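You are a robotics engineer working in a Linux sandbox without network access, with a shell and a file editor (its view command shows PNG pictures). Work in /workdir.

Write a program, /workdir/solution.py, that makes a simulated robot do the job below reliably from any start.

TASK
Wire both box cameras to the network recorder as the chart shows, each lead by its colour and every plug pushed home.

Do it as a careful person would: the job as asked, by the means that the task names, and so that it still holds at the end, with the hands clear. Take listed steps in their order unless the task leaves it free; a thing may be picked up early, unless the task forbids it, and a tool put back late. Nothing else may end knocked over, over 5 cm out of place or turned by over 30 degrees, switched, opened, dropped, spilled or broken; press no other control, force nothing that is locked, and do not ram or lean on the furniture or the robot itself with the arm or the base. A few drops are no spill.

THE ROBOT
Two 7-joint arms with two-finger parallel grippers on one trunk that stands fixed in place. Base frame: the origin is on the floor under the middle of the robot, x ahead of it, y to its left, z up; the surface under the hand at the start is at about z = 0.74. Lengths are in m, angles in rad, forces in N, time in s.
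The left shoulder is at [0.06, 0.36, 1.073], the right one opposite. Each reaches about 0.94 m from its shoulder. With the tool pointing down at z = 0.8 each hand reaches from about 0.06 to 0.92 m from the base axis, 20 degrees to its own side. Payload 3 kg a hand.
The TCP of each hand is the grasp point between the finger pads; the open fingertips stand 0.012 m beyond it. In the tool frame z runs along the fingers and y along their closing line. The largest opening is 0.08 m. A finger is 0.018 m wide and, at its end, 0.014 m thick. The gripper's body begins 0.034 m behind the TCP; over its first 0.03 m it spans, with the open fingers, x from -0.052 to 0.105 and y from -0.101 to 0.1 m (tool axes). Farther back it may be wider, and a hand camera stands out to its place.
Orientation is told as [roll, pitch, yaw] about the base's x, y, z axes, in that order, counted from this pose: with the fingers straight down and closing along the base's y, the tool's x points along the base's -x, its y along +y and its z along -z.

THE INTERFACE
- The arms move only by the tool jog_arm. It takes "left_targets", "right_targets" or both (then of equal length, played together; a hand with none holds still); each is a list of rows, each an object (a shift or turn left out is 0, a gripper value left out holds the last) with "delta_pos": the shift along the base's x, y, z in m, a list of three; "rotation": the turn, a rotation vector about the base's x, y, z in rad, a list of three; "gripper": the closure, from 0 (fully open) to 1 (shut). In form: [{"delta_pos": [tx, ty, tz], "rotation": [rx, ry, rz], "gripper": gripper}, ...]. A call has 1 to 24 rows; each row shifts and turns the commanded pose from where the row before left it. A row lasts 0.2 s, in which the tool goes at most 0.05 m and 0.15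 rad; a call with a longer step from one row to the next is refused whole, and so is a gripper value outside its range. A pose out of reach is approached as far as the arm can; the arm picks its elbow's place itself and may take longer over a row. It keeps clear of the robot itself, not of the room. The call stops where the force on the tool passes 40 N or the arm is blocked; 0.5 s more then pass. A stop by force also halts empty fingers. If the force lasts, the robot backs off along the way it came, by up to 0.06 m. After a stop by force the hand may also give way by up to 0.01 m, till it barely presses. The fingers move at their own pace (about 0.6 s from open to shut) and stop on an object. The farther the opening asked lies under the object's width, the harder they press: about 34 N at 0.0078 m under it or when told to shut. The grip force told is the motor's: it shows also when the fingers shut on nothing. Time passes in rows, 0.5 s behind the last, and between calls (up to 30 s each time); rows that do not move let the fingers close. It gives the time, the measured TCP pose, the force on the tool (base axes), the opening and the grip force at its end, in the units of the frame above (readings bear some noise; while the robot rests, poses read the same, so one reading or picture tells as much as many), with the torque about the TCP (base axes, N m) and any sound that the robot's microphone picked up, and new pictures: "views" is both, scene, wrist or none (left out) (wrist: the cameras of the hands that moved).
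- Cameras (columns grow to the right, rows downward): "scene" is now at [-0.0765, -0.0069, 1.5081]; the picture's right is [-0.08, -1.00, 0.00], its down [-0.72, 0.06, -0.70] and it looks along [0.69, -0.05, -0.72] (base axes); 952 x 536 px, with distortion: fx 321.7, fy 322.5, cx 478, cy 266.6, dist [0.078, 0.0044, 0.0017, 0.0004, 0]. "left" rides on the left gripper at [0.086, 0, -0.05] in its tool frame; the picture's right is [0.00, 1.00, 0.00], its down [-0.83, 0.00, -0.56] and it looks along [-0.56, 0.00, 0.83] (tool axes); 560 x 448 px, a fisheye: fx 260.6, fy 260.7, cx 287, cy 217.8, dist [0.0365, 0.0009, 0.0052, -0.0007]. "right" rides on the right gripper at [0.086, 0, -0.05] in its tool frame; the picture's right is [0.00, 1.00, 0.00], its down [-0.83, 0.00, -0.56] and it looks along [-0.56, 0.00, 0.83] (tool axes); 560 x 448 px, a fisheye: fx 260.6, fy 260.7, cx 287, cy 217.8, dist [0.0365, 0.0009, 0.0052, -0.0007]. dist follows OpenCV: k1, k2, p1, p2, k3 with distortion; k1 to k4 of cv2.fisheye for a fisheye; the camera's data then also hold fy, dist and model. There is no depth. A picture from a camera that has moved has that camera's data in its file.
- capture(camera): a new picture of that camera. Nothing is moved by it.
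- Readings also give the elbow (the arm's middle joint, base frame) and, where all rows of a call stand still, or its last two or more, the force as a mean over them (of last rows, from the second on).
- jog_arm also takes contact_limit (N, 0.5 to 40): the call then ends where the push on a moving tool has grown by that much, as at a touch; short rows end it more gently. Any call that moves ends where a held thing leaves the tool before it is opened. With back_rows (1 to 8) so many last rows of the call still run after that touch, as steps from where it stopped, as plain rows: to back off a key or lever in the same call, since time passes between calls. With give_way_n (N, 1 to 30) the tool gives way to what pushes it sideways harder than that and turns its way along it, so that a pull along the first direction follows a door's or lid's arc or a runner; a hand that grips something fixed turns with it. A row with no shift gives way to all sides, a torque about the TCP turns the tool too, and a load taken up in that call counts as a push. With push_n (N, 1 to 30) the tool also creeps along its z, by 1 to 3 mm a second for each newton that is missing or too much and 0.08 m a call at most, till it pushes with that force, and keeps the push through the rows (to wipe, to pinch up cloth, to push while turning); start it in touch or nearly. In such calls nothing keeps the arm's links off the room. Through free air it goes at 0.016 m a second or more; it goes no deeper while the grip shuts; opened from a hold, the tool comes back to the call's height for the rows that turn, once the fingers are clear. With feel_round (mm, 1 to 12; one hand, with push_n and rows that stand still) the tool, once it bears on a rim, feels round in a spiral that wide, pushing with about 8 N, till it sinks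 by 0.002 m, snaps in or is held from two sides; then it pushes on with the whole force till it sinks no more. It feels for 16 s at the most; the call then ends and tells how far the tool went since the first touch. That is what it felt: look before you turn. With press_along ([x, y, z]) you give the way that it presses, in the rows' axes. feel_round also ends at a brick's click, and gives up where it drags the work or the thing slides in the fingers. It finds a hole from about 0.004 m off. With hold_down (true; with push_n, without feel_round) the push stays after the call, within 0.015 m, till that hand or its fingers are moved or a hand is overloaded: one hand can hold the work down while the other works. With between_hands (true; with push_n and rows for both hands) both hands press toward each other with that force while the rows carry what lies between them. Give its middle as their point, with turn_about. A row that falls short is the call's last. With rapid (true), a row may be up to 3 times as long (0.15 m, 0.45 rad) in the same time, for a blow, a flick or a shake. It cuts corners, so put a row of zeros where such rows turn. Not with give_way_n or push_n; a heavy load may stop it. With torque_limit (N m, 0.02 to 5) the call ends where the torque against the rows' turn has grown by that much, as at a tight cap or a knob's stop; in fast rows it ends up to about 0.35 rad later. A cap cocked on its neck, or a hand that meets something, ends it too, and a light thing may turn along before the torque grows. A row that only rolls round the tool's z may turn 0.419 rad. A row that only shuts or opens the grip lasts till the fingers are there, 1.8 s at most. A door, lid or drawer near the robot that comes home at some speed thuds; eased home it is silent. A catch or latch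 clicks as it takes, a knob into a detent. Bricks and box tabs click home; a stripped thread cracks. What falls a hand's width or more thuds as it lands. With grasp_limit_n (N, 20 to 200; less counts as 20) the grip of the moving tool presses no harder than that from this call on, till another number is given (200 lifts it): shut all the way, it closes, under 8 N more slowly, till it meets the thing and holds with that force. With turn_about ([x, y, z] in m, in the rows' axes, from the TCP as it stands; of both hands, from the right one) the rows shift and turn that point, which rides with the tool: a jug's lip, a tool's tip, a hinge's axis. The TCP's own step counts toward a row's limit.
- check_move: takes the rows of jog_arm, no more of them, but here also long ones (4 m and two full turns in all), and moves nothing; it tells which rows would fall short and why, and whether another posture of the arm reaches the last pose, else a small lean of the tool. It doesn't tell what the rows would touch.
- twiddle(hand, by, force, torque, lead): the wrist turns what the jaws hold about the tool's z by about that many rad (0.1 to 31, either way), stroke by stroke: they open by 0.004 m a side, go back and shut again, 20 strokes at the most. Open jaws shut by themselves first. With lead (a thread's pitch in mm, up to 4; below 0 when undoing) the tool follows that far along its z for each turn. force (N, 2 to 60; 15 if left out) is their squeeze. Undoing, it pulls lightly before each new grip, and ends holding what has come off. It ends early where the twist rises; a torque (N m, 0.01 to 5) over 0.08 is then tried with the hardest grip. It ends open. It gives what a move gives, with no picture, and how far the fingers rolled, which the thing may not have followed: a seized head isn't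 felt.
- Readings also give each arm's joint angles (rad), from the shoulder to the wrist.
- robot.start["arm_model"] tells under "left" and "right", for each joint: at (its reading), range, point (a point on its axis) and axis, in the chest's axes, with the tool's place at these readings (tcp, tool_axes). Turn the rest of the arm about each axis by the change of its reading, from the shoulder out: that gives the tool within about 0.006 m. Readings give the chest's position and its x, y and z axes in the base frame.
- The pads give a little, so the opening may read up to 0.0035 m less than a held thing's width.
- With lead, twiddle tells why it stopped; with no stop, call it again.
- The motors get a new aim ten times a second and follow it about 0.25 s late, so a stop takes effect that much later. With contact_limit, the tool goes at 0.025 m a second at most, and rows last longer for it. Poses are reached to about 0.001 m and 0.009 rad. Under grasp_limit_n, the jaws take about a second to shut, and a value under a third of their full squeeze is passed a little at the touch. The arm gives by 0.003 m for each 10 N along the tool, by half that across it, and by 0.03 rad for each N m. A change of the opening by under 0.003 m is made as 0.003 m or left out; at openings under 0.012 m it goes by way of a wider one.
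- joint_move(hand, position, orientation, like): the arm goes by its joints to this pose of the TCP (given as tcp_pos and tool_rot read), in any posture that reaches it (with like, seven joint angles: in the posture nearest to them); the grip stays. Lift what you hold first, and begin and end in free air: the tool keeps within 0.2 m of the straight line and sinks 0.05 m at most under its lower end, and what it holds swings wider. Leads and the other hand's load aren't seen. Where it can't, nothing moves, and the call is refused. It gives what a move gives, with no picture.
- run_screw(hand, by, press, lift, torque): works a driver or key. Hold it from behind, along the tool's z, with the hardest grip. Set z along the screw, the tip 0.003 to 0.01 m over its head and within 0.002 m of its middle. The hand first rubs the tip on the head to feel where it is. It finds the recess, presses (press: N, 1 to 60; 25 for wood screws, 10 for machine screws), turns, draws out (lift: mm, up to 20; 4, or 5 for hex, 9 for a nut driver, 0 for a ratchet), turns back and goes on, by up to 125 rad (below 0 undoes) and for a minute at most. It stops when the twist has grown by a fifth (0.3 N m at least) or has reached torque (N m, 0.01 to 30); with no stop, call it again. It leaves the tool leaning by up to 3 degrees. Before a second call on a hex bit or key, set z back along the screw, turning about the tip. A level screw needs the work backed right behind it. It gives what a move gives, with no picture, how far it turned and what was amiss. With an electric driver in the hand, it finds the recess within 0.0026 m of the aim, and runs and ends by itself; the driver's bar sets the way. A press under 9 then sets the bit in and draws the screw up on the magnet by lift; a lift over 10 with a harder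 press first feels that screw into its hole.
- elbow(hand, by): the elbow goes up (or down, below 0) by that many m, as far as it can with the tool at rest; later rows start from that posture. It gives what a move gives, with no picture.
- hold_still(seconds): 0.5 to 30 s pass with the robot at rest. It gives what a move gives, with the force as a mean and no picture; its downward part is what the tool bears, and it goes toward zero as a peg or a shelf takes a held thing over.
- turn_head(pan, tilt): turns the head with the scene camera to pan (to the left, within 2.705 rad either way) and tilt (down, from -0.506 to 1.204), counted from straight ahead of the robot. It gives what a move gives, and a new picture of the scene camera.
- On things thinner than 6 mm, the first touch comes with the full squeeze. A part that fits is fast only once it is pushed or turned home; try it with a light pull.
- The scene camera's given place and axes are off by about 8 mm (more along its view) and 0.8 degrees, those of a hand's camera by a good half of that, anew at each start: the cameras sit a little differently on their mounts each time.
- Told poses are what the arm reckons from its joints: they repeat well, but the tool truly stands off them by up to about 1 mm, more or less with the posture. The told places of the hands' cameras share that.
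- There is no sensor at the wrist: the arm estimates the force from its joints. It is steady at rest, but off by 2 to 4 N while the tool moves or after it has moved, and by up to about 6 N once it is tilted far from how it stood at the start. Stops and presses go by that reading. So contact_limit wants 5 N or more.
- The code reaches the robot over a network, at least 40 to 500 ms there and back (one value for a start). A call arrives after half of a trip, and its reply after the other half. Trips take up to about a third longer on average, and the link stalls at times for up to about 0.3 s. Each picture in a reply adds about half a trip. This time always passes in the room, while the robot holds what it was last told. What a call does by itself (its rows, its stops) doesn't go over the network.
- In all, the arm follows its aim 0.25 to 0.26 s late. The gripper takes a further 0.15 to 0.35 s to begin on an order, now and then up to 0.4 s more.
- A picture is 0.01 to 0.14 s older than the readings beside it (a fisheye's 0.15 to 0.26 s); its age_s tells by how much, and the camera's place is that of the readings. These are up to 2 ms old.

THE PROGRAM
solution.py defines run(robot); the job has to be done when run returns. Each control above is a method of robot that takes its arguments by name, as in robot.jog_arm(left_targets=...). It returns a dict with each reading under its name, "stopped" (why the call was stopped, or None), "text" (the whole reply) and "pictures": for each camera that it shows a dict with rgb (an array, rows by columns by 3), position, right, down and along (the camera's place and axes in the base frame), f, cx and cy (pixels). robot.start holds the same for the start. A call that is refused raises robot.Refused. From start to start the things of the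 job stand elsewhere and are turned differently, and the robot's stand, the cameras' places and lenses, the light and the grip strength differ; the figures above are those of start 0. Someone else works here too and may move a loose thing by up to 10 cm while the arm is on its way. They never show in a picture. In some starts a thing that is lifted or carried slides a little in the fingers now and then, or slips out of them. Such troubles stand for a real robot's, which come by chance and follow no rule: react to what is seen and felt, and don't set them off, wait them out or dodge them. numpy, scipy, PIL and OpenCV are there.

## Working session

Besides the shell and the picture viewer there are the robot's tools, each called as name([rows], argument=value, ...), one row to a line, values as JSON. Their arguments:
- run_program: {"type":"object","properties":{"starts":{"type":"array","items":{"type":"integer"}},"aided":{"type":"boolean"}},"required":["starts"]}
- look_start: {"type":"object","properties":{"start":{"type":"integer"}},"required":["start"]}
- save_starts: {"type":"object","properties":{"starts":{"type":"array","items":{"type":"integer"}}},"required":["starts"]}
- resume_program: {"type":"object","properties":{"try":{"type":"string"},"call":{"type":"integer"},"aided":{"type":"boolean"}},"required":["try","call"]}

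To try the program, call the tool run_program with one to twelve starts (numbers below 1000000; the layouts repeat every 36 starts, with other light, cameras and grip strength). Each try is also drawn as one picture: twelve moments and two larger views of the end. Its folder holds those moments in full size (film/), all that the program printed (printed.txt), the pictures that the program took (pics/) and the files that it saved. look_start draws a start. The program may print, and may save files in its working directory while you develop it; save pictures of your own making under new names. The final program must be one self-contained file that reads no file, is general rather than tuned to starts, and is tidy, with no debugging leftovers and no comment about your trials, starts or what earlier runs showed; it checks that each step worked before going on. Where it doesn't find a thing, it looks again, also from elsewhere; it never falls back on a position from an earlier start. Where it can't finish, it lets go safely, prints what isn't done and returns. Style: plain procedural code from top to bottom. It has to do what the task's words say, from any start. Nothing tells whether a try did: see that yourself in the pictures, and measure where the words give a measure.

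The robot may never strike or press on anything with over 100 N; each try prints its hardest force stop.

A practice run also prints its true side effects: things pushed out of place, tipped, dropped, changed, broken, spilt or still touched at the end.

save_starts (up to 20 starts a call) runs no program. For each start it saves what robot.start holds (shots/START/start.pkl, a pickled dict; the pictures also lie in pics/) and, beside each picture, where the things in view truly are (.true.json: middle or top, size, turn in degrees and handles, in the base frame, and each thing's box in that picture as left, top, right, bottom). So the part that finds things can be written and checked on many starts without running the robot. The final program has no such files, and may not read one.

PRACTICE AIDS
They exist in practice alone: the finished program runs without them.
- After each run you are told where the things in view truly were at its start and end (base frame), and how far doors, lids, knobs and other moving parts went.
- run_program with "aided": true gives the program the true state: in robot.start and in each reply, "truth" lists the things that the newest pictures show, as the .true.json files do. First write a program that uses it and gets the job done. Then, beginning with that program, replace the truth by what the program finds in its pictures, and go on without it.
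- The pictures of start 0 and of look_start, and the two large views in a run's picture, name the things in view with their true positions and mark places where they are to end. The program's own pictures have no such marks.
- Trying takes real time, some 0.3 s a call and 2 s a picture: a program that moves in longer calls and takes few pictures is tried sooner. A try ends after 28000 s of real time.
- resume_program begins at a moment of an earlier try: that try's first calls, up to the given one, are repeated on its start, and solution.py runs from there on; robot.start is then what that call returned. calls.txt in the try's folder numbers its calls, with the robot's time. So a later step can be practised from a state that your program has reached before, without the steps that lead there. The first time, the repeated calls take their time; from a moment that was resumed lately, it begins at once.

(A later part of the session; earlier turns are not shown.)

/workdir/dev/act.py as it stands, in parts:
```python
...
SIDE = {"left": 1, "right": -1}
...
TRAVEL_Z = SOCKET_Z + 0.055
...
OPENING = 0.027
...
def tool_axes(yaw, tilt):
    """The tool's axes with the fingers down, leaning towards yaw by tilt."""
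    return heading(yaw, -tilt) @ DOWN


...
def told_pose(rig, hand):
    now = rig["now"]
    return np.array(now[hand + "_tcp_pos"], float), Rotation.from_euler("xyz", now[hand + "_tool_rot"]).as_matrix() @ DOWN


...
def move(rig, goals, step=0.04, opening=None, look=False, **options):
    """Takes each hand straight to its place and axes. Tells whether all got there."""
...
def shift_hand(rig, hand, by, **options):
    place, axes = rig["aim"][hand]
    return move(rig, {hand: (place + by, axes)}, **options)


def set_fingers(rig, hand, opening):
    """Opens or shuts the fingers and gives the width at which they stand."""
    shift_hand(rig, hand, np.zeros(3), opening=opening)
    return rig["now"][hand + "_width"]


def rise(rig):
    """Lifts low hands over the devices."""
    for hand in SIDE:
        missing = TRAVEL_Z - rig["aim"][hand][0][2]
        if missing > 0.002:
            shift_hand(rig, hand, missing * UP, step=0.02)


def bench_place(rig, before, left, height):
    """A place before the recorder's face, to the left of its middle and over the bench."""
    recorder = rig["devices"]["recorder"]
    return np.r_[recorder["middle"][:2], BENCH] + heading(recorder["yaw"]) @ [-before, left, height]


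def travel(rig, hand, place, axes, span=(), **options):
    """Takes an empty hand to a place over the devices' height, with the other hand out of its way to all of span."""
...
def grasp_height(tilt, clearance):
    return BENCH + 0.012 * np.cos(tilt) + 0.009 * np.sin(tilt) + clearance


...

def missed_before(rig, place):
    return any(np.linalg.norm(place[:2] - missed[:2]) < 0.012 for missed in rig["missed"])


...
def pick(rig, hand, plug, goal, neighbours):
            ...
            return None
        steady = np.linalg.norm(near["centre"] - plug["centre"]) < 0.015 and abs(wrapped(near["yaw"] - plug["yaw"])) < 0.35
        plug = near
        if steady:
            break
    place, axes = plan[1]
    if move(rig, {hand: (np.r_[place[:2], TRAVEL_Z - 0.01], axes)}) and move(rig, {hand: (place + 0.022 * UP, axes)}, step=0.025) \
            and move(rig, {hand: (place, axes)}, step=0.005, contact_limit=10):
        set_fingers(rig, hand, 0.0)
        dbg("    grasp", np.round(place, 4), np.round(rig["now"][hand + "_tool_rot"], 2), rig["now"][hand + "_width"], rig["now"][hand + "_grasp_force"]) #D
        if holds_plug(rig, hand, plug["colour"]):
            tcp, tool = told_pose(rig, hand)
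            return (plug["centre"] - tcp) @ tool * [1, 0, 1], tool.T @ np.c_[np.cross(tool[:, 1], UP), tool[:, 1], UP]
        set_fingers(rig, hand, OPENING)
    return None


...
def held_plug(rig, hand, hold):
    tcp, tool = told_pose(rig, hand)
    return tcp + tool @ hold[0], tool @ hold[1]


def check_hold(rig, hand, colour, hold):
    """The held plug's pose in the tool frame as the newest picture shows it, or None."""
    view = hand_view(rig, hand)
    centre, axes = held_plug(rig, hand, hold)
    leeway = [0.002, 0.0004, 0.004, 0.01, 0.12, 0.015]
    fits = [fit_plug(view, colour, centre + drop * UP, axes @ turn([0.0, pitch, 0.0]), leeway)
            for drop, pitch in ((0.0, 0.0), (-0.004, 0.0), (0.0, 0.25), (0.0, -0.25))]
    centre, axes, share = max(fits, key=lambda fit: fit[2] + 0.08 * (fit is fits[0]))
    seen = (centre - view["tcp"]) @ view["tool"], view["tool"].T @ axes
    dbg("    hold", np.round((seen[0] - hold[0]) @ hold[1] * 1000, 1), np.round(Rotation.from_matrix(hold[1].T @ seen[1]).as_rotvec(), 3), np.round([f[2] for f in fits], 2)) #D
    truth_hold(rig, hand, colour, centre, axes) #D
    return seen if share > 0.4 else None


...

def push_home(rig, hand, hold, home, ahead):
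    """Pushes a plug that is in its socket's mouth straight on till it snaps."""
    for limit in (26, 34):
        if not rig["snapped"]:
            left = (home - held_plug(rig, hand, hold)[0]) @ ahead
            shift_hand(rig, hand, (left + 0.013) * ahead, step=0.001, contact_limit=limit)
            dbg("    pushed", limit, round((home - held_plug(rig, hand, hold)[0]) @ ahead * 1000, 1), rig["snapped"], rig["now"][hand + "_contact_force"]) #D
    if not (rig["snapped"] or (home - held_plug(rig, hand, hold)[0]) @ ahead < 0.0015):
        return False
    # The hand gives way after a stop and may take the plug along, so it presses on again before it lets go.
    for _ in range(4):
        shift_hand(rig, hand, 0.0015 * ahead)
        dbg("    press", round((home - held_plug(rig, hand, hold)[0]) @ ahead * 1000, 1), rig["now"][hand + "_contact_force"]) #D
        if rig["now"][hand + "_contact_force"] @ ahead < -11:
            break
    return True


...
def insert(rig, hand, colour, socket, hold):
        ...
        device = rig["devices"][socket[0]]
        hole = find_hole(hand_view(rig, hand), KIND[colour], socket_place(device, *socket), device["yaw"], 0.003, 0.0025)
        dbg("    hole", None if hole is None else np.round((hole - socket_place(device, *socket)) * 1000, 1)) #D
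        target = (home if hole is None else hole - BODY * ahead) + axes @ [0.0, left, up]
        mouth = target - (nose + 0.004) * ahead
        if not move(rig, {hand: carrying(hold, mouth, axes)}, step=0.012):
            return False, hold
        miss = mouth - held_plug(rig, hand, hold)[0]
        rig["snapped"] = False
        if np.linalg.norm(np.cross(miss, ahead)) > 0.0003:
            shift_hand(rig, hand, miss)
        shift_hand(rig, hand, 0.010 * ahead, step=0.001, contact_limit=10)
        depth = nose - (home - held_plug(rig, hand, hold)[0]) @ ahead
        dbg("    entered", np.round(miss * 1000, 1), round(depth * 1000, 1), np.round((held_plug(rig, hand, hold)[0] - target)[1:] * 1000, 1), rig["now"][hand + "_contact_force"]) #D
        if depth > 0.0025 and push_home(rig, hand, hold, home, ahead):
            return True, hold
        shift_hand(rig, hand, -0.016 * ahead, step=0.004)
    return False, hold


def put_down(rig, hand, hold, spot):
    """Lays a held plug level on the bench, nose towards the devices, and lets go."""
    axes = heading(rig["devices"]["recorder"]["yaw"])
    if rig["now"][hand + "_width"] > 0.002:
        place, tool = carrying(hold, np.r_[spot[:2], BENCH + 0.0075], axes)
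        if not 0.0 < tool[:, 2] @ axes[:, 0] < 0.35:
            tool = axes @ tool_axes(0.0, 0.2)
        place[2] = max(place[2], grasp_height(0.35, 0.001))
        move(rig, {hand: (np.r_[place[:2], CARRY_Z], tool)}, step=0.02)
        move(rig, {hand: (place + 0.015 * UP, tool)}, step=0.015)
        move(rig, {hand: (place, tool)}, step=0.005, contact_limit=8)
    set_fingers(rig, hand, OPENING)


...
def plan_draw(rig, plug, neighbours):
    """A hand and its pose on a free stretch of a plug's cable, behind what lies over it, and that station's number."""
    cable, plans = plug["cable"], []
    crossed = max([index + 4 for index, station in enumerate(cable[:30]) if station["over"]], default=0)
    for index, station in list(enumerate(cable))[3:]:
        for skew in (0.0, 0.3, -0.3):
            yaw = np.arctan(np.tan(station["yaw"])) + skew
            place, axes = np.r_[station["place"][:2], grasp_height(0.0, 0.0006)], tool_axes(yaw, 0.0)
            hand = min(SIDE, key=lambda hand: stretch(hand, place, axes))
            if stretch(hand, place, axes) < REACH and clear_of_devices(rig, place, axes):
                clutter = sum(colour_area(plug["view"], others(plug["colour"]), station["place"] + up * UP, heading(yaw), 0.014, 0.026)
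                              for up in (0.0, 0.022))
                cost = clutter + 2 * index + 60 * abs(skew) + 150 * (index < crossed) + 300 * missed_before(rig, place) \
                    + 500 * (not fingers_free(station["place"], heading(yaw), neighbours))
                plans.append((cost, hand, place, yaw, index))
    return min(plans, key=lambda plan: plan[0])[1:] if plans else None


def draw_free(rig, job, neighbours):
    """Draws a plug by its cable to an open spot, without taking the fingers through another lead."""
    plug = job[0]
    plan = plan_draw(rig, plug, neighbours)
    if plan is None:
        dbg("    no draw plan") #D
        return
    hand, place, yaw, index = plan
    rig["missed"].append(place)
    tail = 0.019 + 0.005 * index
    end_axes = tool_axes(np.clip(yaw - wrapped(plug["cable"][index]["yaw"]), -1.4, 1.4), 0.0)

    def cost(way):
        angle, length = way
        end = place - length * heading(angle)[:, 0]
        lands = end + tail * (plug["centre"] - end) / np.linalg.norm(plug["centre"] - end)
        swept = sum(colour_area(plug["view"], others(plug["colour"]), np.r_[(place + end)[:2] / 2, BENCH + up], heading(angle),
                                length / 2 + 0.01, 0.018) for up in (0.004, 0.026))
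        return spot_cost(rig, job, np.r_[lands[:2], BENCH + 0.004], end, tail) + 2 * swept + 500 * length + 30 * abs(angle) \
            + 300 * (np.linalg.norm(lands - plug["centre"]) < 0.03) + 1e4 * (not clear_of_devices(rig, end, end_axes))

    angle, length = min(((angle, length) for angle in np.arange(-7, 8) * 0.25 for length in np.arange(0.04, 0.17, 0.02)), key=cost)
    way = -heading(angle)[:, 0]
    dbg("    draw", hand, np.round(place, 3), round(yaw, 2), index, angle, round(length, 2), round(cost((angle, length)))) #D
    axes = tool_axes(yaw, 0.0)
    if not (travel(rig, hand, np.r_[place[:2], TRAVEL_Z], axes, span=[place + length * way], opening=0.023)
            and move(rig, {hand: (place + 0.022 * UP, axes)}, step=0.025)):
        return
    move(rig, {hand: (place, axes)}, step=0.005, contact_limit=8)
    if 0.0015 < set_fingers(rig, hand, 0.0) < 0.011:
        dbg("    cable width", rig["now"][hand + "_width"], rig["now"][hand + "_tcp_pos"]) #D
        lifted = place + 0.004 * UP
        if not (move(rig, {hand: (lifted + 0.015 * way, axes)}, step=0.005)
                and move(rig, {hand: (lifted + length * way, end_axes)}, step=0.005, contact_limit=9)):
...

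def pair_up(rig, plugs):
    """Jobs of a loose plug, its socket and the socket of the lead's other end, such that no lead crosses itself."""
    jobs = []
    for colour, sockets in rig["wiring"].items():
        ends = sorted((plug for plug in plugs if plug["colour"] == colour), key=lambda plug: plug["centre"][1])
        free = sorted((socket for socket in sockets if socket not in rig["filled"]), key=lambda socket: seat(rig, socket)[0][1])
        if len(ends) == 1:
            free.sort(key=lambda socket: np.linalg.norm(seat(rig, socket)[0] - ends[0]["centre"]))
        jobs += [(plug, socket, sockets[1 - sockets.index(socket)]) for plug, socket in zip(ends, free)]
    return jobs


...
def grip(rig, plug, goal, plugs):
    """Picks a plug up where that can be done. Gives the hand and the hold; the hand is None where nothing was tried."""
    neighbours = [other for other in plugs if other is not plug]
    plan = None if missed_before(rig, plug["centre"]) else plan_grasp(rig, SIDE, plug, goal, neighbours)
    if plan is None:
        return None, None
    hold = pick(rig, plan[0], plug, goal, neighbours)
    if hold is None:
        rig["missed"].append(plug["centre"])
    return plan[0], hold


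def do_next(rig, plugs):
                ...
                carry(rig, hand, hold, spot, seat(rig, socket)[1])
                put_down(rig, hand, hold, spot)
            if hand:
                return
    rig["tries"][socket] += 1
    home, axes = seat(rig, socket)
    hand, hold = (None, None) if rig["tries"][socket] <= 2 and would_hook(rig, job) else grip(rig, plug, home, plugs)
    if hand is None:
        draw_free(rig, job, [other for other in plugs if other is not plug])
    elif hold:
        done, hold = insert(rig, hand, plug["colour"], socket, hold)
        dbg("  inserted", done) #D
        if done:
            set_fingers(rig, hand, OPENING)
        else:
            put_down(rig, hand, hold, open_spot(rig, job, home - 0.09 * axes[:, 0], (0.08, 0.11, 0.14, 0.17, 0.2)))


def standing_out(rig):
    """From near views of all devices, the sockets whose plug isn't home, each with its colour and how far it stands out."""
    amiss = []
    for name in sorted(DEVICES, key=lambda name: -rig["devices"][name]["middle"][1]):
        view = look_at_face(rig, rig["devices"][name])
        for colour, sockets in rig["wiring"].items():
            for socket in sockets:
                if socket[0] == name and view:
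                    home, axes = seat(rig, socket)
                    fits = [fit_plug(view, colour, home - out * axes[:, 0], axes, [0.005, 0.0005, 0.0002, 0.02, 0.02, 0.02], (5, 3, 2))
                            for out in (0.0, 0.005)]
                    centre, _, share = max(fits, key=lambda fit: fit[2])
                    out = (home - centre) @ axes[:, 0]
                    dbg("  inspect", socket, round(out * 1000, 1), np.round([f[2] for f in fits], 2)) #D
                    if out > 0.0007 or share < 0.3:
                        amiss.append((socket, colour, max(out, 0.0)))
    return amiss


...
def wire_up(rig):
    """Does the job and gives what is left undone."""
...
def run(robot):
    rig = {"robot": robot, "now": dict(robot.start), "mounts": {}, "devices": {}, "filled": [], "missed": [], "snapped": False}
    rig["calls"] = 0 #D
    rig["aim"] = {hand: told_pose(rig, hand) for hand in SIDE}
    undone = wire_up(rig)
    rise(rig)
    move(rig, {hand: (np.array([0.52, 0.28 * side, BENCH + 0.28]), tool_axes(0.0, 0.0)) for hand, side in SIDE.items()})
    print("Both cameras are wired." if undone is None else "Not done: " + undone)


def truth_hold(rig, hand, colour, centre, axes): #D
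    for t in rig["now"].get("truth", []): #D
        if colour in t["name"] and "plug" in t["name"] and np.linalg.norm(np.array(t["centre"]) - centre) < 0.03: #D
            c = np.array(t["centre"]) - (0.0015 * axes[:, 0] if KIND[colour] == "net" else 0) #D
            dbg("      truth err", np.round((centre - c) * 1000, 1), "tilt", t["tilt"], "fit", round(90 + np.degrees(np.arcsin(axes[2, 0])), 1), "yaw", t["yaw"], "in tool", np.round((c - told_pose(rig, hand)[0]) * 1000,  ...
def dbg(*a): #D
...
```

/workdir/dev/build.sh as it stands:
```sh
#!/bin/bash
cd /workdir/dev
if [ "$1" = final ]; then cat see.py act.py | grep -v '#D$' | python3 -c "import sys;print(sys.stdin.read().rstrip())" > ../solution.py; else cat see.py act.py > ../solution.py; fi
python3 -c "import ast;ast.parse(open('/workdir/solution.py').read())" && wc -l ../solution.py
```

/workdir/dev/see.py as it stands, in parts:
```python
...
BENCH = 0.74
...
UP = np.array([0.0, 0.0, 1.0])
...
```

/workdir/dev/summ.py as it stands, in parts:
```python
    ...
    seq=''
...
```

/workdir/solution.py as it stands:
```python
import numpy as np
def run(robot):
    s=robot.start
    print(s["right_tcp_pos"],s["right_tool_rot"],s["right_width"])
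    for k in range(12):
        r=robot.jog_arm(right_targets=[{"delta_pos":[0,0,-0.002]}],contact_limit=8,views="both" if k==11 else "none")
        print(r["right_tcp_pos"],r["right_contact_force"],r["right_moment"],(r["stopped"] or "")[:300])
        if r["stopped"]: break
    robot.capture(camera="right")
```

```bash
cd /workdir/dev; grep -B2 -A3 "short" ../runs/012_start20/log.txt | cut -c1-150; python3 - <<'E'
s=open('act.py').read()
def rep(old,new,n=1):
    global s
    assert s.count(old)==n,(old,s.count(old))
    s=s.replace(old,new)
rep('''def bench_place(''','''def lower(rig, hand, place, axes):
    """Takes a hand straight down to a place, gently at the end. Tells whether it came within 0.002 m of it."""
    if move(rig, {hand: (place + 0.022 * UP, axes)}, step=0.025) \\
            and move(rig, {hand: (place + 0.003 * UP, axes)}, step=0.005, contact_limit=10):
        move(rig, {hand: (place, axes)}, step=0.0011, contact_limit=8)
    return told_pose(rig, hand)[0][2] < place[2] + 0.002


def bench_place(''')
rep('''def missed_before(rig, place):
    return any(np.linalg.norm(place[:2] - missed[:2]) < 0.012 for missed in rig["missed"])
''','''def among(place, places):
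    return any(np.linalg.norm(place[:2] - other[:2]) < 0.012 for other in places)
''')
rep('300 * missed_before(rig, place)','300 * among(place, rig["vain draws"])')
rep('missed_before(rig, plug["centre"])','among(plug["centre"], rig["vain picks"])')
rep('rig["missed"].append(plug["centre"])','rig["vain picks"].append(plug["centre"])')
rep('"missed": [], ','"vain picks": [], "vain draws": [],\n           ')
rep('''    if move(rig, {hand: (np.r_[place[:2], TRAVEL_Z - 0.01], axes)}) and move(rig, {hand: (place + 0.022 * UP, axes)}, step=0.025) \\
            and move(rig, {hand: (place, axes)}, step=0.005, contact_limit=10):
''','''    if move(rig, {hand: (np.r_[place[:2], TRAVEL_Z - 0.01], axes)}) and lower(rig, hand, place, axes):
''')
rep('''        move(rig, {hand: (place + 0.015 * UP, tool)}, step=0.015)
        move(rig, {hand: (place, tool)}, step=0.005, contact_limit=8)
''','''        lower(rig, hand, place, tool)
''')
rep('''    rig["missed"].append(place)
''','')
old=s[s.index('    if not (travel(rig, hand, np.r_[place[:2], TRAVEL_Z], axes, span=[place + length * way]'):s.index('def pair_up')]
rep(old,'''    drawn = False
    if travel(rig, hand, np.r_[place[:2], TRAVEL_Z], axes, span=[place + length * way], opening=0.023):
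        if lower(rig, hand, place, axes) and 0.0015 < set_fingers(rig, hand, 0.0) < 0.011:
            dbg("    cable width", rig["now"][hand + "_width"], rig["now"][hand + "_tcp_pos"]) #D
            lifted = place + 0.004 * UP
            drawn = move(rig, {hand: (lifted + 0.015 * way, axes)}, step=0.005) \\
                and move(rig, {hand: (lifted + length * way, end_axes)}, step=0.005, contact_limit=9)
            if not drawn:
                shift_hand(rig, hand, -min((rig["aim"][hand][0] - place) @ way, 0.04) * way, step=0.01)
        set_fingers(rig, hand, 0.023)
    if not drawn:
        dbg("    no success drawing") #D
        rig["vain draws"].append(place)


''')
rep('grasp_height(0.0, 0.0006)','grasp_height(0.0, 0.0008)')
rep('''        draw_free(rig, job, [other for other in plugs if other is not plug])
''','''        draw_free(rig, job, [other for other in plugs if other is not plug])
        rig["vain picks"].clear()
''')
old=s[s.index('def push_home'):s.index('    # The hand gives way after a stop')]
rep(old,'''def push_home(rig, hand, hold, home, ahead):
    """Pushes a plug that is lined up with its socket straight in till it snaps. Tells whether it is home."""
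    rig["snapped"] = False
    missing = (home - held_plug(rig, hand, hold)[0]) @ ahead
    for limit in (26, 32):
        shift_hand(rig, hand, (missing + 0.012) * ahead, step=0.0013, contact_limit=limit)
        missing = (home - held_plug(rig, hand, hold)[0]) @ ahead
        dbg("    pushed", limit, round(missing * 1000, 1), rig["snapped"], rig["now"][hand + "_contact_force"]) #D
        if rig["snapped"] or not 0.0005 < missing < 0.009:
            break
    if not rig["snapped"] and missing > 0.002:
        return False
''')
old=s[s.index('        rig["snapped"] = False\n        if np.linalg.norm(np.cross(miss'):s.index('def put_down')]
rep(old,'''        if np.linalg.norm(np.cross(miss, ahead)) > 0.0003:
            shift_hand(rig, hand, miss)
        dbg("    entered", np.round(miss * 1000, 1), np.round((held_plug(rig, hand, hold)[0] - mouth) * 1000, 1)) #D
        if push_home(rig, hand, hold, home, ahead):
            return True, hold
        shift_hand(rig, hand, -0.018 * ahead, step=0.004)
    return False, hold


''')
rep('''    set_fingers(rig, hand, 0.0)
    rig["snapped"] = False
''','''    set_fingers(rig, hand, 0.0)
''')
rep('if out > 0.0007 or','if out > 0.0009 or')
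rep('''    truth_hold(rig, hand, colour, centre, axes) #D
''','''    truth_hold(rig, hand, colour, centre, axes) #D
    rig["log"][-1][4].update(colour=colour, hold=hold, truth=[t for t in rig["now"].get("truth", []) if colour in t["name"] and "plug" in t["name"]]) #D
''')
rep('''    undone = wire_up(rig)
    rise(rig)
    move(rig, {hand: (np.array([0.52, 0.28 * side, BENCH + 0.28]), tool_axes(0.0, 0.0)) for hand, side in SIDE.items()})
''','''    try:
        undone = wire_up(rig)
    except robot.Refused as refusal:
        undone = f"the rest of the wiring, since a move was refused: {refusal}"
        for hand in SIDE:
            set_fingers(rig, hand, max(OPENING, rig["now"][hand + "_width"]))
    rise(rig)
    move(rig, {hand: (np.array([0.52, 0.28 * side, BENCH + 0.28]), tool_axes(0.0, 0.0)) for hand, side in SIDE.items()})
''')
open('act.py','w').write(s)
E
./build.sh
```

```text
    press 1.1 [-4.1, 1.1, -2.6]
    press 1.0 [-10.1, 2.0, -0.8]
      short left [0.7621 0.086  0.7881] [0.76799998 0.08618656 0.7882    ]
    press 1.0 [-13.4, 2.7, 0.0]
  inserted True
survey 8 []
1042 ../solution.py
```

run_program(starts=[0,4,5,6,7,8,9,10,11,13,14,15], aided=true)

```text
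start 0: the program ran to its end; ended at 362 s after 189 calls; force stops 0; side effects: none; picture: runs/014_start0/film.png
truly, at the start (base frame, m): blue network lead middle [0.552, 0.155, 0.742]; blue network plug middle [0.627, 0.33, 0.746], turned -71.0 degrees; blue network plug middle [0.718, 0.06, 0.746], turned -71.0 degrees; red power lead middle [0.624, 0.21, 0.743]; red power plug middle [0.702, 0.291, 0.746], turned -88.0 degrees; red power plug middle [0.709, 0.136, 0.746], turned -87.0 degrees; yellow network lead middle [0.588, -0.212, 0.742]; yellow network plug middle [0.751, -0.31, 0.746], turned -72.0 degrees; yellow network plug middle [0.667, -0.037, 0.746], turned -74.0 degrees; green power lead middle [0.525, -0.047, 0.744]; green power plug middle [0.585, -0.14, 0.747], turned -103.0 degrees; green power plug middle [0.623, 0.007, 0.746], turned -104.0 degrees; sensor block middle [0.588, -0.469, 0.75], turned -98.0 degrees; sensor cradle middle [0.678, -0.469, 0.749], turned -80.0 degrees; camera board middle [0.778, -0.474, 0.756], turned -90.0 degrees
truly, at the end (base frame, m): blue network lead middle [0.651, 0.161, 0.753]; blue network plug middle [0.766, 0.332, 0.78], turned -90.0 degrees; blue network plug middle [0.766, -0.014, 0.78], turned -90.0 degrees; red power lead middle [0.685, 0.213, 0.769]; red power plug middle [0.765, 0.29, 0.78], turned -90.0 degrees; red power plug middle [0.765, 0.136, 0.78], turned -90.0 degrees; yellow network lead middle [0.665, -0.112, 0.755]; yellow network plug middle [0.767, -0.31, 0.78], turned -90.0 degrees; yellow network plug middle [0.766, 0.086, 0.78], turned -90.0 degrees; green power lead middle [0.685, -0.19, 0.77]; green power plug middle [0.765, -0.268, 0.78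], turned -90.0 degrees; green power plug middle [0.764, -0.114, 0.781], turned -90.0 degrees; sensor block middle [0.588, -0.469, 0.75], turned -98.0 degrees; sensor cradle middle [0.678, -0.469, 0.749], turned -80.0 degrees; camera board middle [0.778, -0.474, 0.756], turned -90.0 degrees; dome base middle [0.64, -0.598, 0.756], turned -65.0 degrees
Both cameras are wired.

start 4: the program ran to its end; ended at 309 s after 188 calls; force stops 0; side effects: none; picture: runs/014_start4/film.png
truly, at the start (base frame, m): blue network lead middle [0.527, 0.135, 0.742]; blue network plug middle [0.602, 0.311, 0.746], turned -72.0 degrees; blue network plug middle [0.693, 0.04, 0.746], turned -72.0 degrees; red power lead middle [0.618, 0.131, 0.743]; red power plug middle [0.663, 0.233, 0.746], turned -68.0 degrees; red power plug middle [0.723, 0.09, 0.746], turned -67.0 degrees; yellow network lead middle [0.536, -0.176, 0.742]; yellow network plug middle [0.678, -0.303, 0.746], turned -83.0 degrees; yellow network plug middle [0.645, -0.02, 0.746], turned -83.0 degrees; green power lead middle [0.613, -0.147, 0.743]; green power plug middle [0.671, -0.243, 0.746], turned -105.0 degrees; green power plug middle [0.71, -0.093, 0.746], turned -105.0 degrees; sensor block middle [0.588, -0.469, 0.75], turned -98.0 degrees; sensor cradle middle [0.678, -0.469, 0.749], turned -80.0 degrees
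truly, at the end (base frame, m): blue network lead middle [0.651, 0.162, 0.754]; blue network plug middle [0.766, 0.332, 0.78], turned -90.0 degrees; blue network plug middle [0.767, -0.014, 0.78], turned -90.0 degrees; red power lead middle [0.685, 0.213, 0.769]; red power plug middle [0.765, 0.29, 0.78], turned -90.0 degrees; red power plug middle [0.765, 0.136, 0.78], turned -90.0 degrees; yellow network lead middle [0.665, -0.113, 0.755]; yellow network plug middle [0.767, -0.31, 0.78], turned -90.0 degrees; yellow network plug middle [0.766, 0.086, 0.78], turned -90.0 degrees; green power lead middle [0.685, -0.19, 0.77]; green power plug middle [0.765, -0.268, 0.78], turned -90.0 degrees; green power plug middle [0.765, -0.114, 0.78], turned -90.0 degrees; sensor block middle [0.588, -0.469, 0.75], turned -98.0 degrees; sensor cradle middle [0.678, -0.469, 0.749], turned -80.0 degrees; camera board middle [0.778, -0.474, 0.756], turned -90.0 degrees; dome base middle [0.64, -0.598, 0.756], turned -65.0 degrees
Both cameras are wired.

start 5: the program ran to its end; ended at 334 s after 176 calls; force stops 0; side effects: none; picture: runs/014_start5/film.png
truly, at the start (base frame, m): blue network lead middle [0.535, 0.27, 0.742]; blue network plug middle [0.68, 0.395, 0.746], turned -98.0 degrees; blue network plug middle [0.642, 0.112, 0.746], turned -98.0 degrees; red power lead middle [0.639, 0.287, 0.743]; red power plug middle [0.732, 0.35, 0.746], turned -100.0 degrees; red power plug middle [0.705, 0.197, 0.746], turned -100.0 degrees; yellow network lead middle [0.496, -0.074, 0.742]; yellow network plug middle [0.59, -0.24, 0.746], turned -102.0 degrees; yellow network plug middle [0.651, 0.038, 0.746], turned -102.0 degrees; green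 power lead middle [0.638, -0.059, 0.743]; green power plug middle [0.7, -0.151, 0.746], turned -102.0 degrees; green power plug middle [0.733, 0.0, 0.746], turned -102.0 degrees; sensor block middle [0.588, -0.419, 0.75], turned -98.0 degrees; sensor cradle middle [0.678, -0.419, 0.749], turned -80.0 degrees; camera board middle [0.778, -0.424, 0.756], turned -90.0 degrees; dome base middle [0.64, -0.548, 0.756], turned -65.0 degrees
truly, at the end (base frame, m): blue network lead middle [0.652, 0.211, 0.754]; blue network plug middle [0.767, 0.382, 0.78], turned -90.0 degrees; blue network plug middle [0.767, 0.036, 0.78], turned -90.0 degrees; red power lead middle [0.685, 0.263, 0.769]; red power plug middle [0.765, 0.34, 0.78], turned -90.0 degrees; red power plug middle [0.765, 0.186, 0.78], turned -90.0 degrees; yellow network lead middle [0.665, -0.062, 0.755]; yellow network plug middle [0.766, -0.26, 0.78], turned -90.0 degrees; yellow network plug middle [0.767, 0.136, 0.78], turned -90.0 degrees; green power lead middle [0.685, -0.141, 0.769]; green power plug middle [0.765, -0.218, 0.78], turned -90.0 degrees; green power plug middle [0.765, -0.064, 0.78], turned -90.0 degrees; sensor block middle [0.588, -0.419, 0.75], turned -98.0 degrees; sensor cradle middle [0.678, -0.419, 0.749], turned -80.0 degrees; camera board middle [0.778, -0.424, 0.756], turned -90.0 degrees; dome base middle [0.64, -0.548, 0.756], turned -65.0 degrees
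Both cameras are wired.

start 6: the program ran to its end; ended at 336 s after 183 calls; force stops 0; side effects: none; picture: runs/014_start6/film.png
truly, at the start (base frame, m): blue network lead middle [0.547, 0.17, 0.742]; blue network plug middle [0.665, 0.32, 0.746], turned -86.0 degrees; blue network plug middle [0.682, 0.035, 0.746], turned -86.0 degrees; red power lead middle [0.556, 0.163, 0.743]; red power plug middle [0.653, 0.219, 0.746], turned -104.0 degrees; red power plug middle [0.616, 0.068, 0.746], turned -104.0 degrees; yellow network lead middle [0.488, -0.127, 0.742]; yellow network plug middle [0.546, -0.308, 0.746], turned -114.0 degrees; yellow network plug middle [0.663, -0.048, 0.746], turned -114.0 degrees; green power lead middle [0.59, -0.192, 0.743]; green power plug middle [0.647, -0.289, 0.746], turned -106.0 degrees; green power plug middle [0.689, -0.139, 0.746], turned -106.0 degrees; sensor block middle [0.588, -0.519, 0.75], turned -98.0 degrees; sensor cradle middle [0.678, -0.519, 0.749], turned -80.0 degrees; camera board middle [0.778, -0.524, 0.756], turned -90.0 degrees; dome base middle [0.64, -0.648, 0.756], turned -65.0 degrees
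truly, at the end (base frame, m): blue network lead middle [0.651, 0.111, 0.754]; blue network plug middle [0.766, 0.282, 0.78], turned -90.0 degrees; blue network plug middle [0.767, -0.063, 0.78], turned -90.0 degrees; red power lead middle [0.685, 0.163, 0.77]; red power plug middle [0.765, 0.24, 0.78], turned -90.0 degrees; red power plug middle [0.765, 0.086, 0.78], turned -90.0 degrees; yellow network lead middle [0.665, -0.16, 0.755]; yellow network plug middle [0.767, -0.36, 0.78], turned -90.0 degrees; yellow network plug middle [0.766, 0.036, 0.78], turned -90.0 degrees; green power lead middle [0.685, -0.241, 0.769]; green power plug middle [0.765, -0.318, 0.78], turned -90.0 degrees; green power plug middle [0.765, -0.164, 0.78], turned -90.0 degrees; sensor block middle [0.588, -0.519, 0.75], turned -98.0 degrees; sensor cradle middle [0.678, -0.519, 0.749], turned -80.0 degrees; camera board middle [0.778, -0.524, 0.756], turned -90.0 degrees
Both cameras are wired.

start 7: the program ran to its end; ended at 295 s after 170 calls; force stops 0; side effects: none; picture: runs/014_start7/film.png
truly, at the start (base frame, m): blue network lead middle [0.55, 0.232, 0.742]; blue network plug middle [0.713, 0.333, 0.746], turned -107.0 degrees; blue network plug middle [0.631, 0.06, 0.746], turned -107.0 degrees; red power lead middle [0.629, 0.129, 0.743]; red power plug middle [0.701, 0.201, 0.746], turned -83.0 degrees; red power plug middle [0.719, 0.047, 0.746], turned -83.0 degrees; yellow network lead middle [0.539, -0.177, 0.742]; yellow network plug middle [0.642, -0.338, 0.746], turned -99.0 degrees; yellow network plug middle [0.687, -0.056, 0.746], turned -99.0 degrees; green power lead middle [0.655, -0.223, 0.743]; green power plug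 middle [0.741, -0.295, 0.746], turned -86.0 degrees; green power plug middle [0.73, -0.14, 0.746], turned -86.0 degrees; sensor block middle [0.588, -0.469, 0.75], turned -98.0 degrees; sensor cradle middle [0.678, -0.469, 0.749], turned -80.0 degrees
truly, at the end (base frame, m): blue network lead middle [0.651, 0.161, 0.753]; blue network plug middle [0.766, 0.332, 0.78], turned -90.0 degrees; blue network plug middle [0.767, -0.013, 0.78], turned -90.0 degrees; red power lead middle [0.686, 0.227, 0.768]; red power plug middle [0.765, 0.29, 0.78], turned -90.0 degrees; red power plug middle [0.765, 0.136, 0.78], turned -90.0 degrees; yellow network lead middle [0.665, -0.112, 0.755]; yellow network plug middle [0.767, -0.309, 0.78], turned -90.0 degrees; yellow network plug middle [0.767, 0.086, 0.78], turned -90.0 degrees; green power lead middle [0.685, -0.191, 0.769]; green power plug middle [0.765, -0.268, 0.78], turned -90.0 degrees; green power plug middle [0.765, -0.114, 0.78], turned -90.0 degrees; sensor block middle [0.588, -0.469, 0.75], turned -98.0 degrees; sensor cradle middle [0.678, -0.469, 0.749], turned -80.0 degrees; camera board middle [0.778, -0.474, 0.756], turned -90.0 degrees; dome base middle [0.64, -0.598, 0.756], turned -65.0 degrees
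Both cameras are wired.

start 8: the program ran to its end; ended at 358 s after 207 calls; force stops 1, the hardest at 40 N; side effects: none; picture: runs/014_start8/film.png
truly, at the start (base frame, m): blue network lead middle [0.54, 0.215, 0.742]; blue network plug middle [0.692, 0.331, 0.746], turned -101.0 degrees; blue network plug middle [0.638, 0.051, 0.746], turned -101.0 degrees; red power lead middle [0.543, 0.16, 0.743]; red power plug middle [0.618, 0.243, 0.746], turned -86.0 degrees; red power plug middle [0.629, 0.088, 0.746], turned -86.0 degrees; yellow network lead middle [0.599, -0.204, 0.742]; yellow network plug middle [0.754, -0.316, 0.746], turned -78.0 degrees; yellow network plug middle [0.693, -0.037, 0.746], turned -78.0 degrees; green power lead middle [0.61, -0.21, 0.743]; green power plug middle [0.702, -0.273, 0.746], turned -80.0 degrees; green power plug middle [0.676, -0.12, 0.746], turned -80.0 degrees; sensor block middle [0.588, -0.469, 0.75], turned -98.0 degrees; sensor cradle middle [0.678, -0.469, 0.749], turned -80.0 degrees; camera board middle [0.778, -0.474, 0.756], turned -90.0 degrees; dome base middle [0.64, -0.598, 0.756], turned -65.0 degrees
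truly, at the end (base frame, m): blue network lead middle [0.651, 0.161, 0.753]; blue network plug middle [0.766, 0.332, 0.78], turned -90.0 degrees; blue network plug middle [0.767, -0.014, 0.78], turned -90.0 degrees; red power lead middle [0.684, 0.214, 0.768]; red power plug middle [0.765, 0.29, 0.78], turned -90.0 degrees; red power plug middle [0.765, 0.136, 0.78], turned -90.0 degrees; yellow network lead middle [0.665, -0.112, 0.755]; yellow network plug middle [0.767, -0.31, 0.78], turned -90.0 degrees; yellow network plug middle [0.767, 0.086, 0.78], turned -90.0 degrees; green power lead middle [0.685, -0.191, 0.769]; green power plug middle [0.765, -0.268, 0.78], turned -90.0 degrees; green power plug middle [0.765, -0.114, 0.78], turned -90.0 degrees; sensor block middle [0.588, -0.469, 0.75], turned -98.0 degrees; sensor cradle middle [0.678, -0.469, 0.749], turned -80.0 degrees; camera board middle [0.778, -0.474, 0.756], turned -90.0 degrees; dome base middle [0.64, -0.598, 0.756], turned -65.0 degrees
Both cameras are wired.

start 9: the program ran to its end; ended at 298 s after 177 calls; force stops 0; side effects: none; picture: runs/014_start9/film.png
truly, at the start (base frame, m): blue network lead middle [0.601, 0.19, 0.742]; blue network plug middle [0.725, 0.335, 0.746], turned -89.0 degrees; blue network plug middle [0.731, 0.05, 0.746], turned -89.0 degrees; red power lead middle [0.605, 0.174, 0.743]; red power plug middle [0.682, 0.256, 0.746], turned -87.0 degrees; red power plug middle [0.689, 0.101, 0.746], turned -87.0 degrees; yellow network lead middle [0.572, -0.153, 0.742]; yellow network plug middle [0.686, -0.307, 0.746], turned -100.0 degrees; yellow network plug middle [0.715, -0.024, 0.746], turned -93.0 degrees; green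 power lead middle [0.551, -0.175, 0.745]; green power plug middle [0.64, -0.236, 0.746], turned -79.0 degrees; green power plug middle [0.622, -0.09, 0.746], turned -82.0 degrees; sensor block middle [0.588, -0.469, 0.75], turned -98.0 degrees; sensor cradle middle [0.678, -0.469, 0.749], turned -80.0 degrees
truly, at the end (base frame, m): blue network lead middle [0.651, 0.161, 0.753]; blue network plug middle [0.766, 0.332, 0.78], turned -90.0 degrees; blue network plug middle [0.767, -0.013, 0.78], turned -90.0 degrees; red power lead middle [0.685, 0.213, 0.768]; red power plug middle [0.765, 0.29, 0.78], turned -90.0 degrees; red power plug middle [0.765, 0.136, 0.78], turned -90.0 degrees; yellow network lead middle [0.665, -0.112, 0.755]; yellow network plug middle [0.767, -0.31, 0.78], turned -90.0 degrees; yellow network plug middle [0.766, 0.086, 0.78], turned -90.0 degrees; green power lead middle [0.685, -0.191, 0.769]; green power plug middle [0.765, -0.268, 0.78], turned -90.0 degrees; green power plug middle [0.765, -0.114, 0.78], turned -90.0 degrees; sensor block middle [0.588, -0.469, 0.75], turned -98.0 degrees; sensor cradle middle [0.678, -0.469, 0.749], turned -80.0 degrees; camera board middle [0.778, -0.474, 0.756], turned -90.0 degrees; dome base middle [0.64, -0.598, 0.756], turned -65.0 degrees
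Both cameras are wired.

start 10: the program ran to its end; ended at 319 s after 176 calls; force stops 0; side effects: none; picture: runs/014_start10/film.png
truly, at the start (base frame, m): blue network lead middle [0.554, 0.127, 0.742]; blue network plug middle [0.688, 0.263, 0.746], turned -93.0 degrees; blue network plug middle [0.674, -0.022, 0.746], turned -93.0 degrees; red power lead middle [0.552, 0.114, 0.743]; red power plug middle [0.615, 0.207, 0.746], turned -78.0 degrees; red power plug middle [0.648, 0.055, 0.746], turned -78.0 degrees; yellow network lead middle [0.575, -0.228, 0.742]; yellow network plug middle [0.672, -0.393, 0.746], turned -101.0 degrees; yellow network plug middle [0.727, -0.113, 0.746], turned -101.0 degrees; green power lead middle [0.566, -0.099, 0.744]; green power plug middle [0.612, -0.193, 0.747], turned -108.0 degrees; green power plug middle [0.672, -0.067, 0.746], turned -115.0 degrees; sensor block middle [0.588, -0.519, 0.75], turned -98.0 degrees
truly, at the end (base frame, m): blue network lead middle [0.652, 0.111, 0.754]; blue network plug middle [0.767, 0.282, 0.78], turned -90.0 degrees; blue network plug middle [0.766, -0.064, 0.78], turned -90.0 degrees; red power lead middle [0.685, 0.163, 0.77]; red power plug middle [0.765, 0.24, 0.78], turned -90.0 degrees; red power plug middle [0.764, 0.086, 0.781], turned -90.0 degrees; yellow network lead middle [0.665, -0.162, 0.755]; yellow network plug middle [0.767, -0.36, 0.78], turned -90.0 degrees; yellow network plug middle [0.766, 0.036, 0.78], turned -90.0 degrees; green power lead middle [0.685, -0.24, 0.77]; green power plug middle [0.765, -0.318, 0.78], turned -90.0 degrees; green power plug middle [0.765, -0.164, 0.78], turned -90.0 degrees; sensor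 block middle [0.588, -0.519, 0.75], turned -98.0 degrees; sensor cradle middle [0.678, -0.519, 0.749], turned -80.0 degrees; camera board middle [0.778, -0.524, 0.756], turned -90.0 degrees
Both cameras are wired.

start 11: the program ran to its end; ended at 354 s after 193 calls; force stops 0; side effects: none; picture: runs/014_start11/film.png
truly, at the start (base frame, m): blue network lead middle [0.5, 0.167, 0.742]; blue network plug middle [0.632, 0.305, 0.746], turned -92.0 degrees; blue network plug middle [0.621, 0.02, 0.746], turned -92.0 degrees; red power lead middle [0.567, 0.134, 0.743]; red power plug middle [0.618, 0.234, 0.746], turned -71.0 degrees; red power plug middle [0.669, 0.087, 0.746], turned -71.0 degrees; yellow network lead middle [0.526, -0.163, 0.742]; yellow network plug middle [0.633, -0.321, 0.746], turned -98.0 degrees; yellow network plug middle [0.67, -0.038, 0.746], turned -98.0 degrees; green power lead middle [0.632, -0.227, 0.743]; green power plug middle [0.735, -0.271, 0.746], turned -69.0 degrees; green power plug middle [0.68, -0.126, 0.746], turned -69.0 degrees
truly, at the end (base frame, m): blue network lead middle [0.651, 0.161, 0.753]; blue network plug middle [0.766, 0.332, 0.78], turned -90.0 degrees; blue network plug middle [0.766, -0.013, 0.78], turned -90.0 degrees; red power lead middle [0.685, 0.213, 0.768]; red power plug middle [0.765, 0.29, 0.78], turned -90.0 degrees; red power plug middle [0.765, 0.136, 0.78], turned -90.0 degrees; yellow network lead middle [0.665, -0.112, 0.755]; yellow network plug middle [0.767, -0.309, 0.78], turned -90.0 degrees; yellow network plug middle [0.766, 0.086, 0.78], turned -90.0 degrees; green power lead middle [0.685, -0.191, 0.77]; green power plug middle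 [0.765, -0.268, 0.78], turned -90.0 degrees; green power plug middle [0.765, -0.114, 0.781], turned -90.0 degrees; sensor block middle [0.588, -0.469, 0.75], turned -98.0 degrees; sensor cradle middle [0.678, -0.469, 0.749], turned -80.0 degrees; camera board middle [0.778, -0.474, 0.756], turned -90.0 degrees; dome base middle [0.64, -0.598, 0.756], turned -65.0 degrees
Both cameras are wired.

start 13: the program ran to its end; ended at 311 s after 176 calls; force stops 0; side effects: none; picture: runs/014_start13/film.png
truly, at the start (base frame, m): blue network lead middle [0.596, 0.188, 0.742]; blue network plug middle [0.724, 0.33, 0.746], turned -90.0 degrees; blue network plug middle [0.724, 0.045, 0.746], turned -90.0 degrees; red power lead middle [0.591, 0.168, 0.743]; red power plug middle [0.683, 0.23, 0.746], turned -101.0 degrees; red power plug middle [0.656, 0.077, 0.746], turned -99.0 degrees; yellow network lead middle [0.52, -0.222, 0.742]; yellow network plug middle [0.681, -0.324, 0.746], turned -74.0 degrees; yellow network plug middle [0.602, -0.05, 0.746], turned -74.0 degrees; green power lead middle [0.608, -0.144, 0.743]; green power plug middle [0.695, -0.214, 0.746], turned -85.0 degrees; green power plug middle [0.682, -0.06, 0.746], turned -85.0 degrees; sensor block middle [0.588, -0.469, 0.75], turned -98.0 degrees; sensor cradle middle [0.678, -0.469, 0.749], turned -80.0 degrees
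truly, at the end (base frame, m): blue network lead middle [0.652, 0.161, 0.754]; blue network plug middle [0.766, 0.332, 0.78], turned -90.0 degrees; blue network plug middle [0.767, -0.013, 0.78], turned -90.0 degrees; red power lead middle [0.685, 0.213, 0.769]; red power plug middle [0.765, 0.29, 0.78], turned -90.0 degrees; red power plug middle [0.765, 0.136, 0.78], turned -90.0 degrees; yellow network lead middle [0.665, -0.112, 0.755]; yellow network plug middle [0.767, -0.31, 0.78], turned -90.0 degrees; yellow network plug middle [0.767, 0.086, 0.78], turned -90.0 degrees; green power lead middle [0.685, -0.191, 0.769]; green power plug middle [0.765, -0.268, 0.78], turned -90.0 degrees; green power plug middle [0.765, -0.114, 0.78], turned -90.0 degrees; sensor block middle [0.588, -0.469, 0.75], turned -98.0 degrees; sensor cradle middle [0.678, -0.469, 0.749], turned -80.0 degrees; camera board middle [0.778, -0.474, 0.756], turned -90.0 degrees; dome base middle [0.64, -0.598, 0.756], turned -65.0 degrees
Both cameras are wired.

start 14: the program ran to its end; ended at 349 s after 189 calls; force stops 0; side effects: none; picture: runs/014_start14/film.png
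truly, at the start (base frame, m): blue network lead middle [0.572, 0.22, 0.742]; blue network plug middle [0.695, 0.365, 0.746], turned -88.0 degrees; blue network plug middle [0.703, 0.081, 0.746], turned -89.0 degrees; red power lead middle [0.645, 0.267, 0.743]; red power plug middle [0.747, 0.315, 0.746], turned -109.0 degrees; red power plug middle [0.697, 0.168, 0.746], turned -109.0 degrees; yellow network lead middle [0.54, -0.091, 0.742]; yellow network plug middle [0.594, -0.274, 0.746], turned -115.0 degrees; yellow network plug middle [0.716, -0.017, 0.746], turned -115.0 degrees; green power lead middle [0.558, -0.101, 0.743]; green power plug middle [0.589, -0.209, 0.746], turned -120.0 degrees; green power plug middle [0.667, -0.075, 0.746], turned -120.0 degrees; sensor block middle [0.588, -0.469, 0.75], turned -98.0 degrees; sensor cradle middle [0.678, -0.469, 0.749], turned -80.0 degrees
truly, at the end (base frame, m): blue network lead middle [0.651, 0.161, 0.754]; blue network plug middle [0.766, 0.332, 0.78], turned -90.0 degrees; blue network plug middle [0.767, -0.014, 0.78], turned -90.0 degrees; red power lead middle [0.685, 0.213, 0.769]; red power plug middle [0.765, 0.29, 0.78], turned -90.0 degrees; red power plug middle [0.765, 0.136, 0.78], turned -90.0 degrees; yellow network lead middle [0.665, -0.112, 0.755]; yellow network plug middle [0.767, -0.31, 0.78], turned -90.0 degrees; yellow network plug middle [0.766, 0.086, 0.78], turned -90.0 degrees; green power lead middle [0.685, -0.19, 0.769]; green power plug middle [0.765, -0.268, 0.78], turned -90.0 degrees; green power plug middle [0.765, -0.114, 0.78], turned -91.0 degrees; sensor block middle [0.588, -0.469, 0.75], turned -98.0 degrees; sensor cradle middle [0.678, -0.469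, 0.749], turned -80.0 degrees; camera board middle [0.778, -0.474, 0.756], turned -90.0 degrees; dome base middle [0.64, -0.598, 0.756], turned -65.0 degrees
Both cameras are wired.

start 15: the program ran to its end; ended at 331 s after 180 calls; force stops 0; side effects: none; picture: runs/014_start15/film.png
truly, at the start (base frame, m): blue network lead middle [0.515, 0.156, 0.742]; blue network plug middle [0.6, 0.327, 0.746], turned -75.0 degrees; blue network plug middle [0.675, 0.052, 0.746], turned -75.0 degrees; red power lead middle [0.606, 0.221, 0.743]; red power plug middle [0.704, 0.276, 0.746], turned -104.0 degrees; red power plug middle [0.665, 0.126, 0.746], turned -104.0 degrees; yellow network lead middle [0.528, -0.172, 0.742]; yellow network plug middle [0.658, -0.312, 0.746], turned -89.0 degrees; yellow network plug middle [0.651, -0.027, 0.746], turned -89.0 degrees; green power lead middle [0.604, -0.211, 0.743]; green power plug middle [0.713, -0.238, 0.746], turned -60.0 degrees; green power plug middle [0.635, -0.103, 0.746], turned -60.0 degrees; sensor cradle middle [0.678, -0.469, 0.749], turned -80.0 degrees; sensor block middle [0.588, -0.469, 0.75], turned -98.0 degrees; camera board middle [0.778, -0.474, 0.756], turned -90.0 degrees
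truly, at the end (base frame, m): blue network lead middle [0.652, 0.161, 0.754]; blue network plug middle [0.766, 0.332, 0.78], turned -90.0 degrees; blue network plug middle [0.766, -0.013, 0.78], turned -90.0 degrees; red power lead middle [0.685, 0.213, 0.769]; red power plug middle [0.765, 0.29, 0.78], turned -90.0 degrees; red power plug middle [0.765, 0.136, 0.78], turned -90.0 degrees; yellow network lead middle [0.665, -0.112, 0.755]; yellow network plug middle [0.767, -0.31, 0.78], turned -90.0 degrees; yellow network plug middle [0.766, 0.086, 0.78], turned -90.0 degrees; green power lead middle [0.685, -0.19, 0.77]; green power plug middle [0.765, -0.268, 0.78], turned -90.0 degrees; green power plug middle [0.765, -0.114, 0.78], turned -90.0 degrees; sensor block middle [0.588, -0.469, 0.75], turned -98.0 degrees; sensor cradle middle [0.678, -0.469, 0.749], turned -80.0 degrees; camera board middle [0.778, -0.474, 0.756], turned -90.0 degrees; dome base middle [0.64, -0.598, 0.756], turned -65.0 degrees
Both cameras are wired.
```

```bash
cd /workdir/dev; cp ../solution.py sol_014.py; python3 summ.py 014
```

```text
start0  Rc.+ Rr.+ Gr.+ Gc.+ Bc.+ Yc(draw) Yc.+ Br(aside y) Br.+ Yr.+ | insp (-0.9, 0.6, 8) | 309.9 Both cameras are wired.
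start4  Rr.+ Rc.+ Gr{call 53 ['right'] None stopped in row 3 (right hand): the held thing left the tool; the co}X Gr.+ Gc.+ Bc.+ Yc.+ Br(aside y) Br.+ Yr.+ | insp (-1.2, -0.2, 8) | 263.4 Both cameras are wired.
start5  Rc.+ Rr.+ Gr.+ Gc.+ Bc.+ Yc.+ Br(aside y) Br.+ Yr.+ | insp (-1.0, 0.0, 8) | 283.3 Both cameras are wired.
start6  Rr.+ Rc.+ Gr.+ Gc.+ Bc.+ Br(aside y) Br.+ Yr.+ Yc..+ | insp (-1.9, -0.1, 8) | 281.7 Both cameras are wired.
start7  Gc(draw) Gc.+ Gr.+ Rr.+ Rc.+ Yc.+ Bc.+ Br.+ Yr.+ | insp (-0.8, 0.3, 8) | 248.4 Both cameras are wired.
start8  Gr.+ Gc.+ Rr(draw){call 49 ['left'] None stopped in row 1 (left hand): the force on the tool passed its limit}[no success drawing] Rr(draw) Rr.+ Rc.+ Yc(draw) Yc.+ Bc.+ Br(aside y) Br.+ Yr.+ | insp (-2.2, 0.6, 8) | 311.8 Both cameras are wired.
start9  Rr.+ Rc.+ Gr.+ Gc.+ Bc.+ Yc.+ Br(aside y) Br.+ Yr.+ | insp (-1.4, -0.2, 8) | 251.9 Both cameras are wired.
start10  Gr.+ Gc.+ Rr(aside b) Rr.+ Rc.+ Yc.+ Bc.+ Br.+ Yr.+ | insp (-0.9, -0.1, 8) | 273.0 Both cameras are wired.
start11  Gr.+ Gc.+ Rr(aside b) Rr.+ Rc.+ Yc.+ Bc.+ Br(aside y) Br.+ Yr.+ | insp (-1.5, 0.2, 8) | 300.4 Both cameras are wired.
start13  Rr.+ Rc.+ Gr.+ Gc.+ Bc.+ Br.+ Yc Yc(draw) Yc.+ Yr.+ | insp (-1.3, -0.2, 8) | 261.7 Both cameras are wired.
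start14  Rc(draw) Rc.+ Rr.+ Gr.+ Gc.+ Bc.+ Yc.+ Br(aside y) Br.+ Yr.+ | insp (-1.4, -0.3, 8) | 299.5 Both cameras are wired.
start15  Rr.+ Rc.+ Gr.+ Gc.+ Bc.+ Yc.+ Br(aside y) Br.+ Yr.+ | insp (-1.6, -0.4, 8) | 278.6 Both cameras are wired.
```

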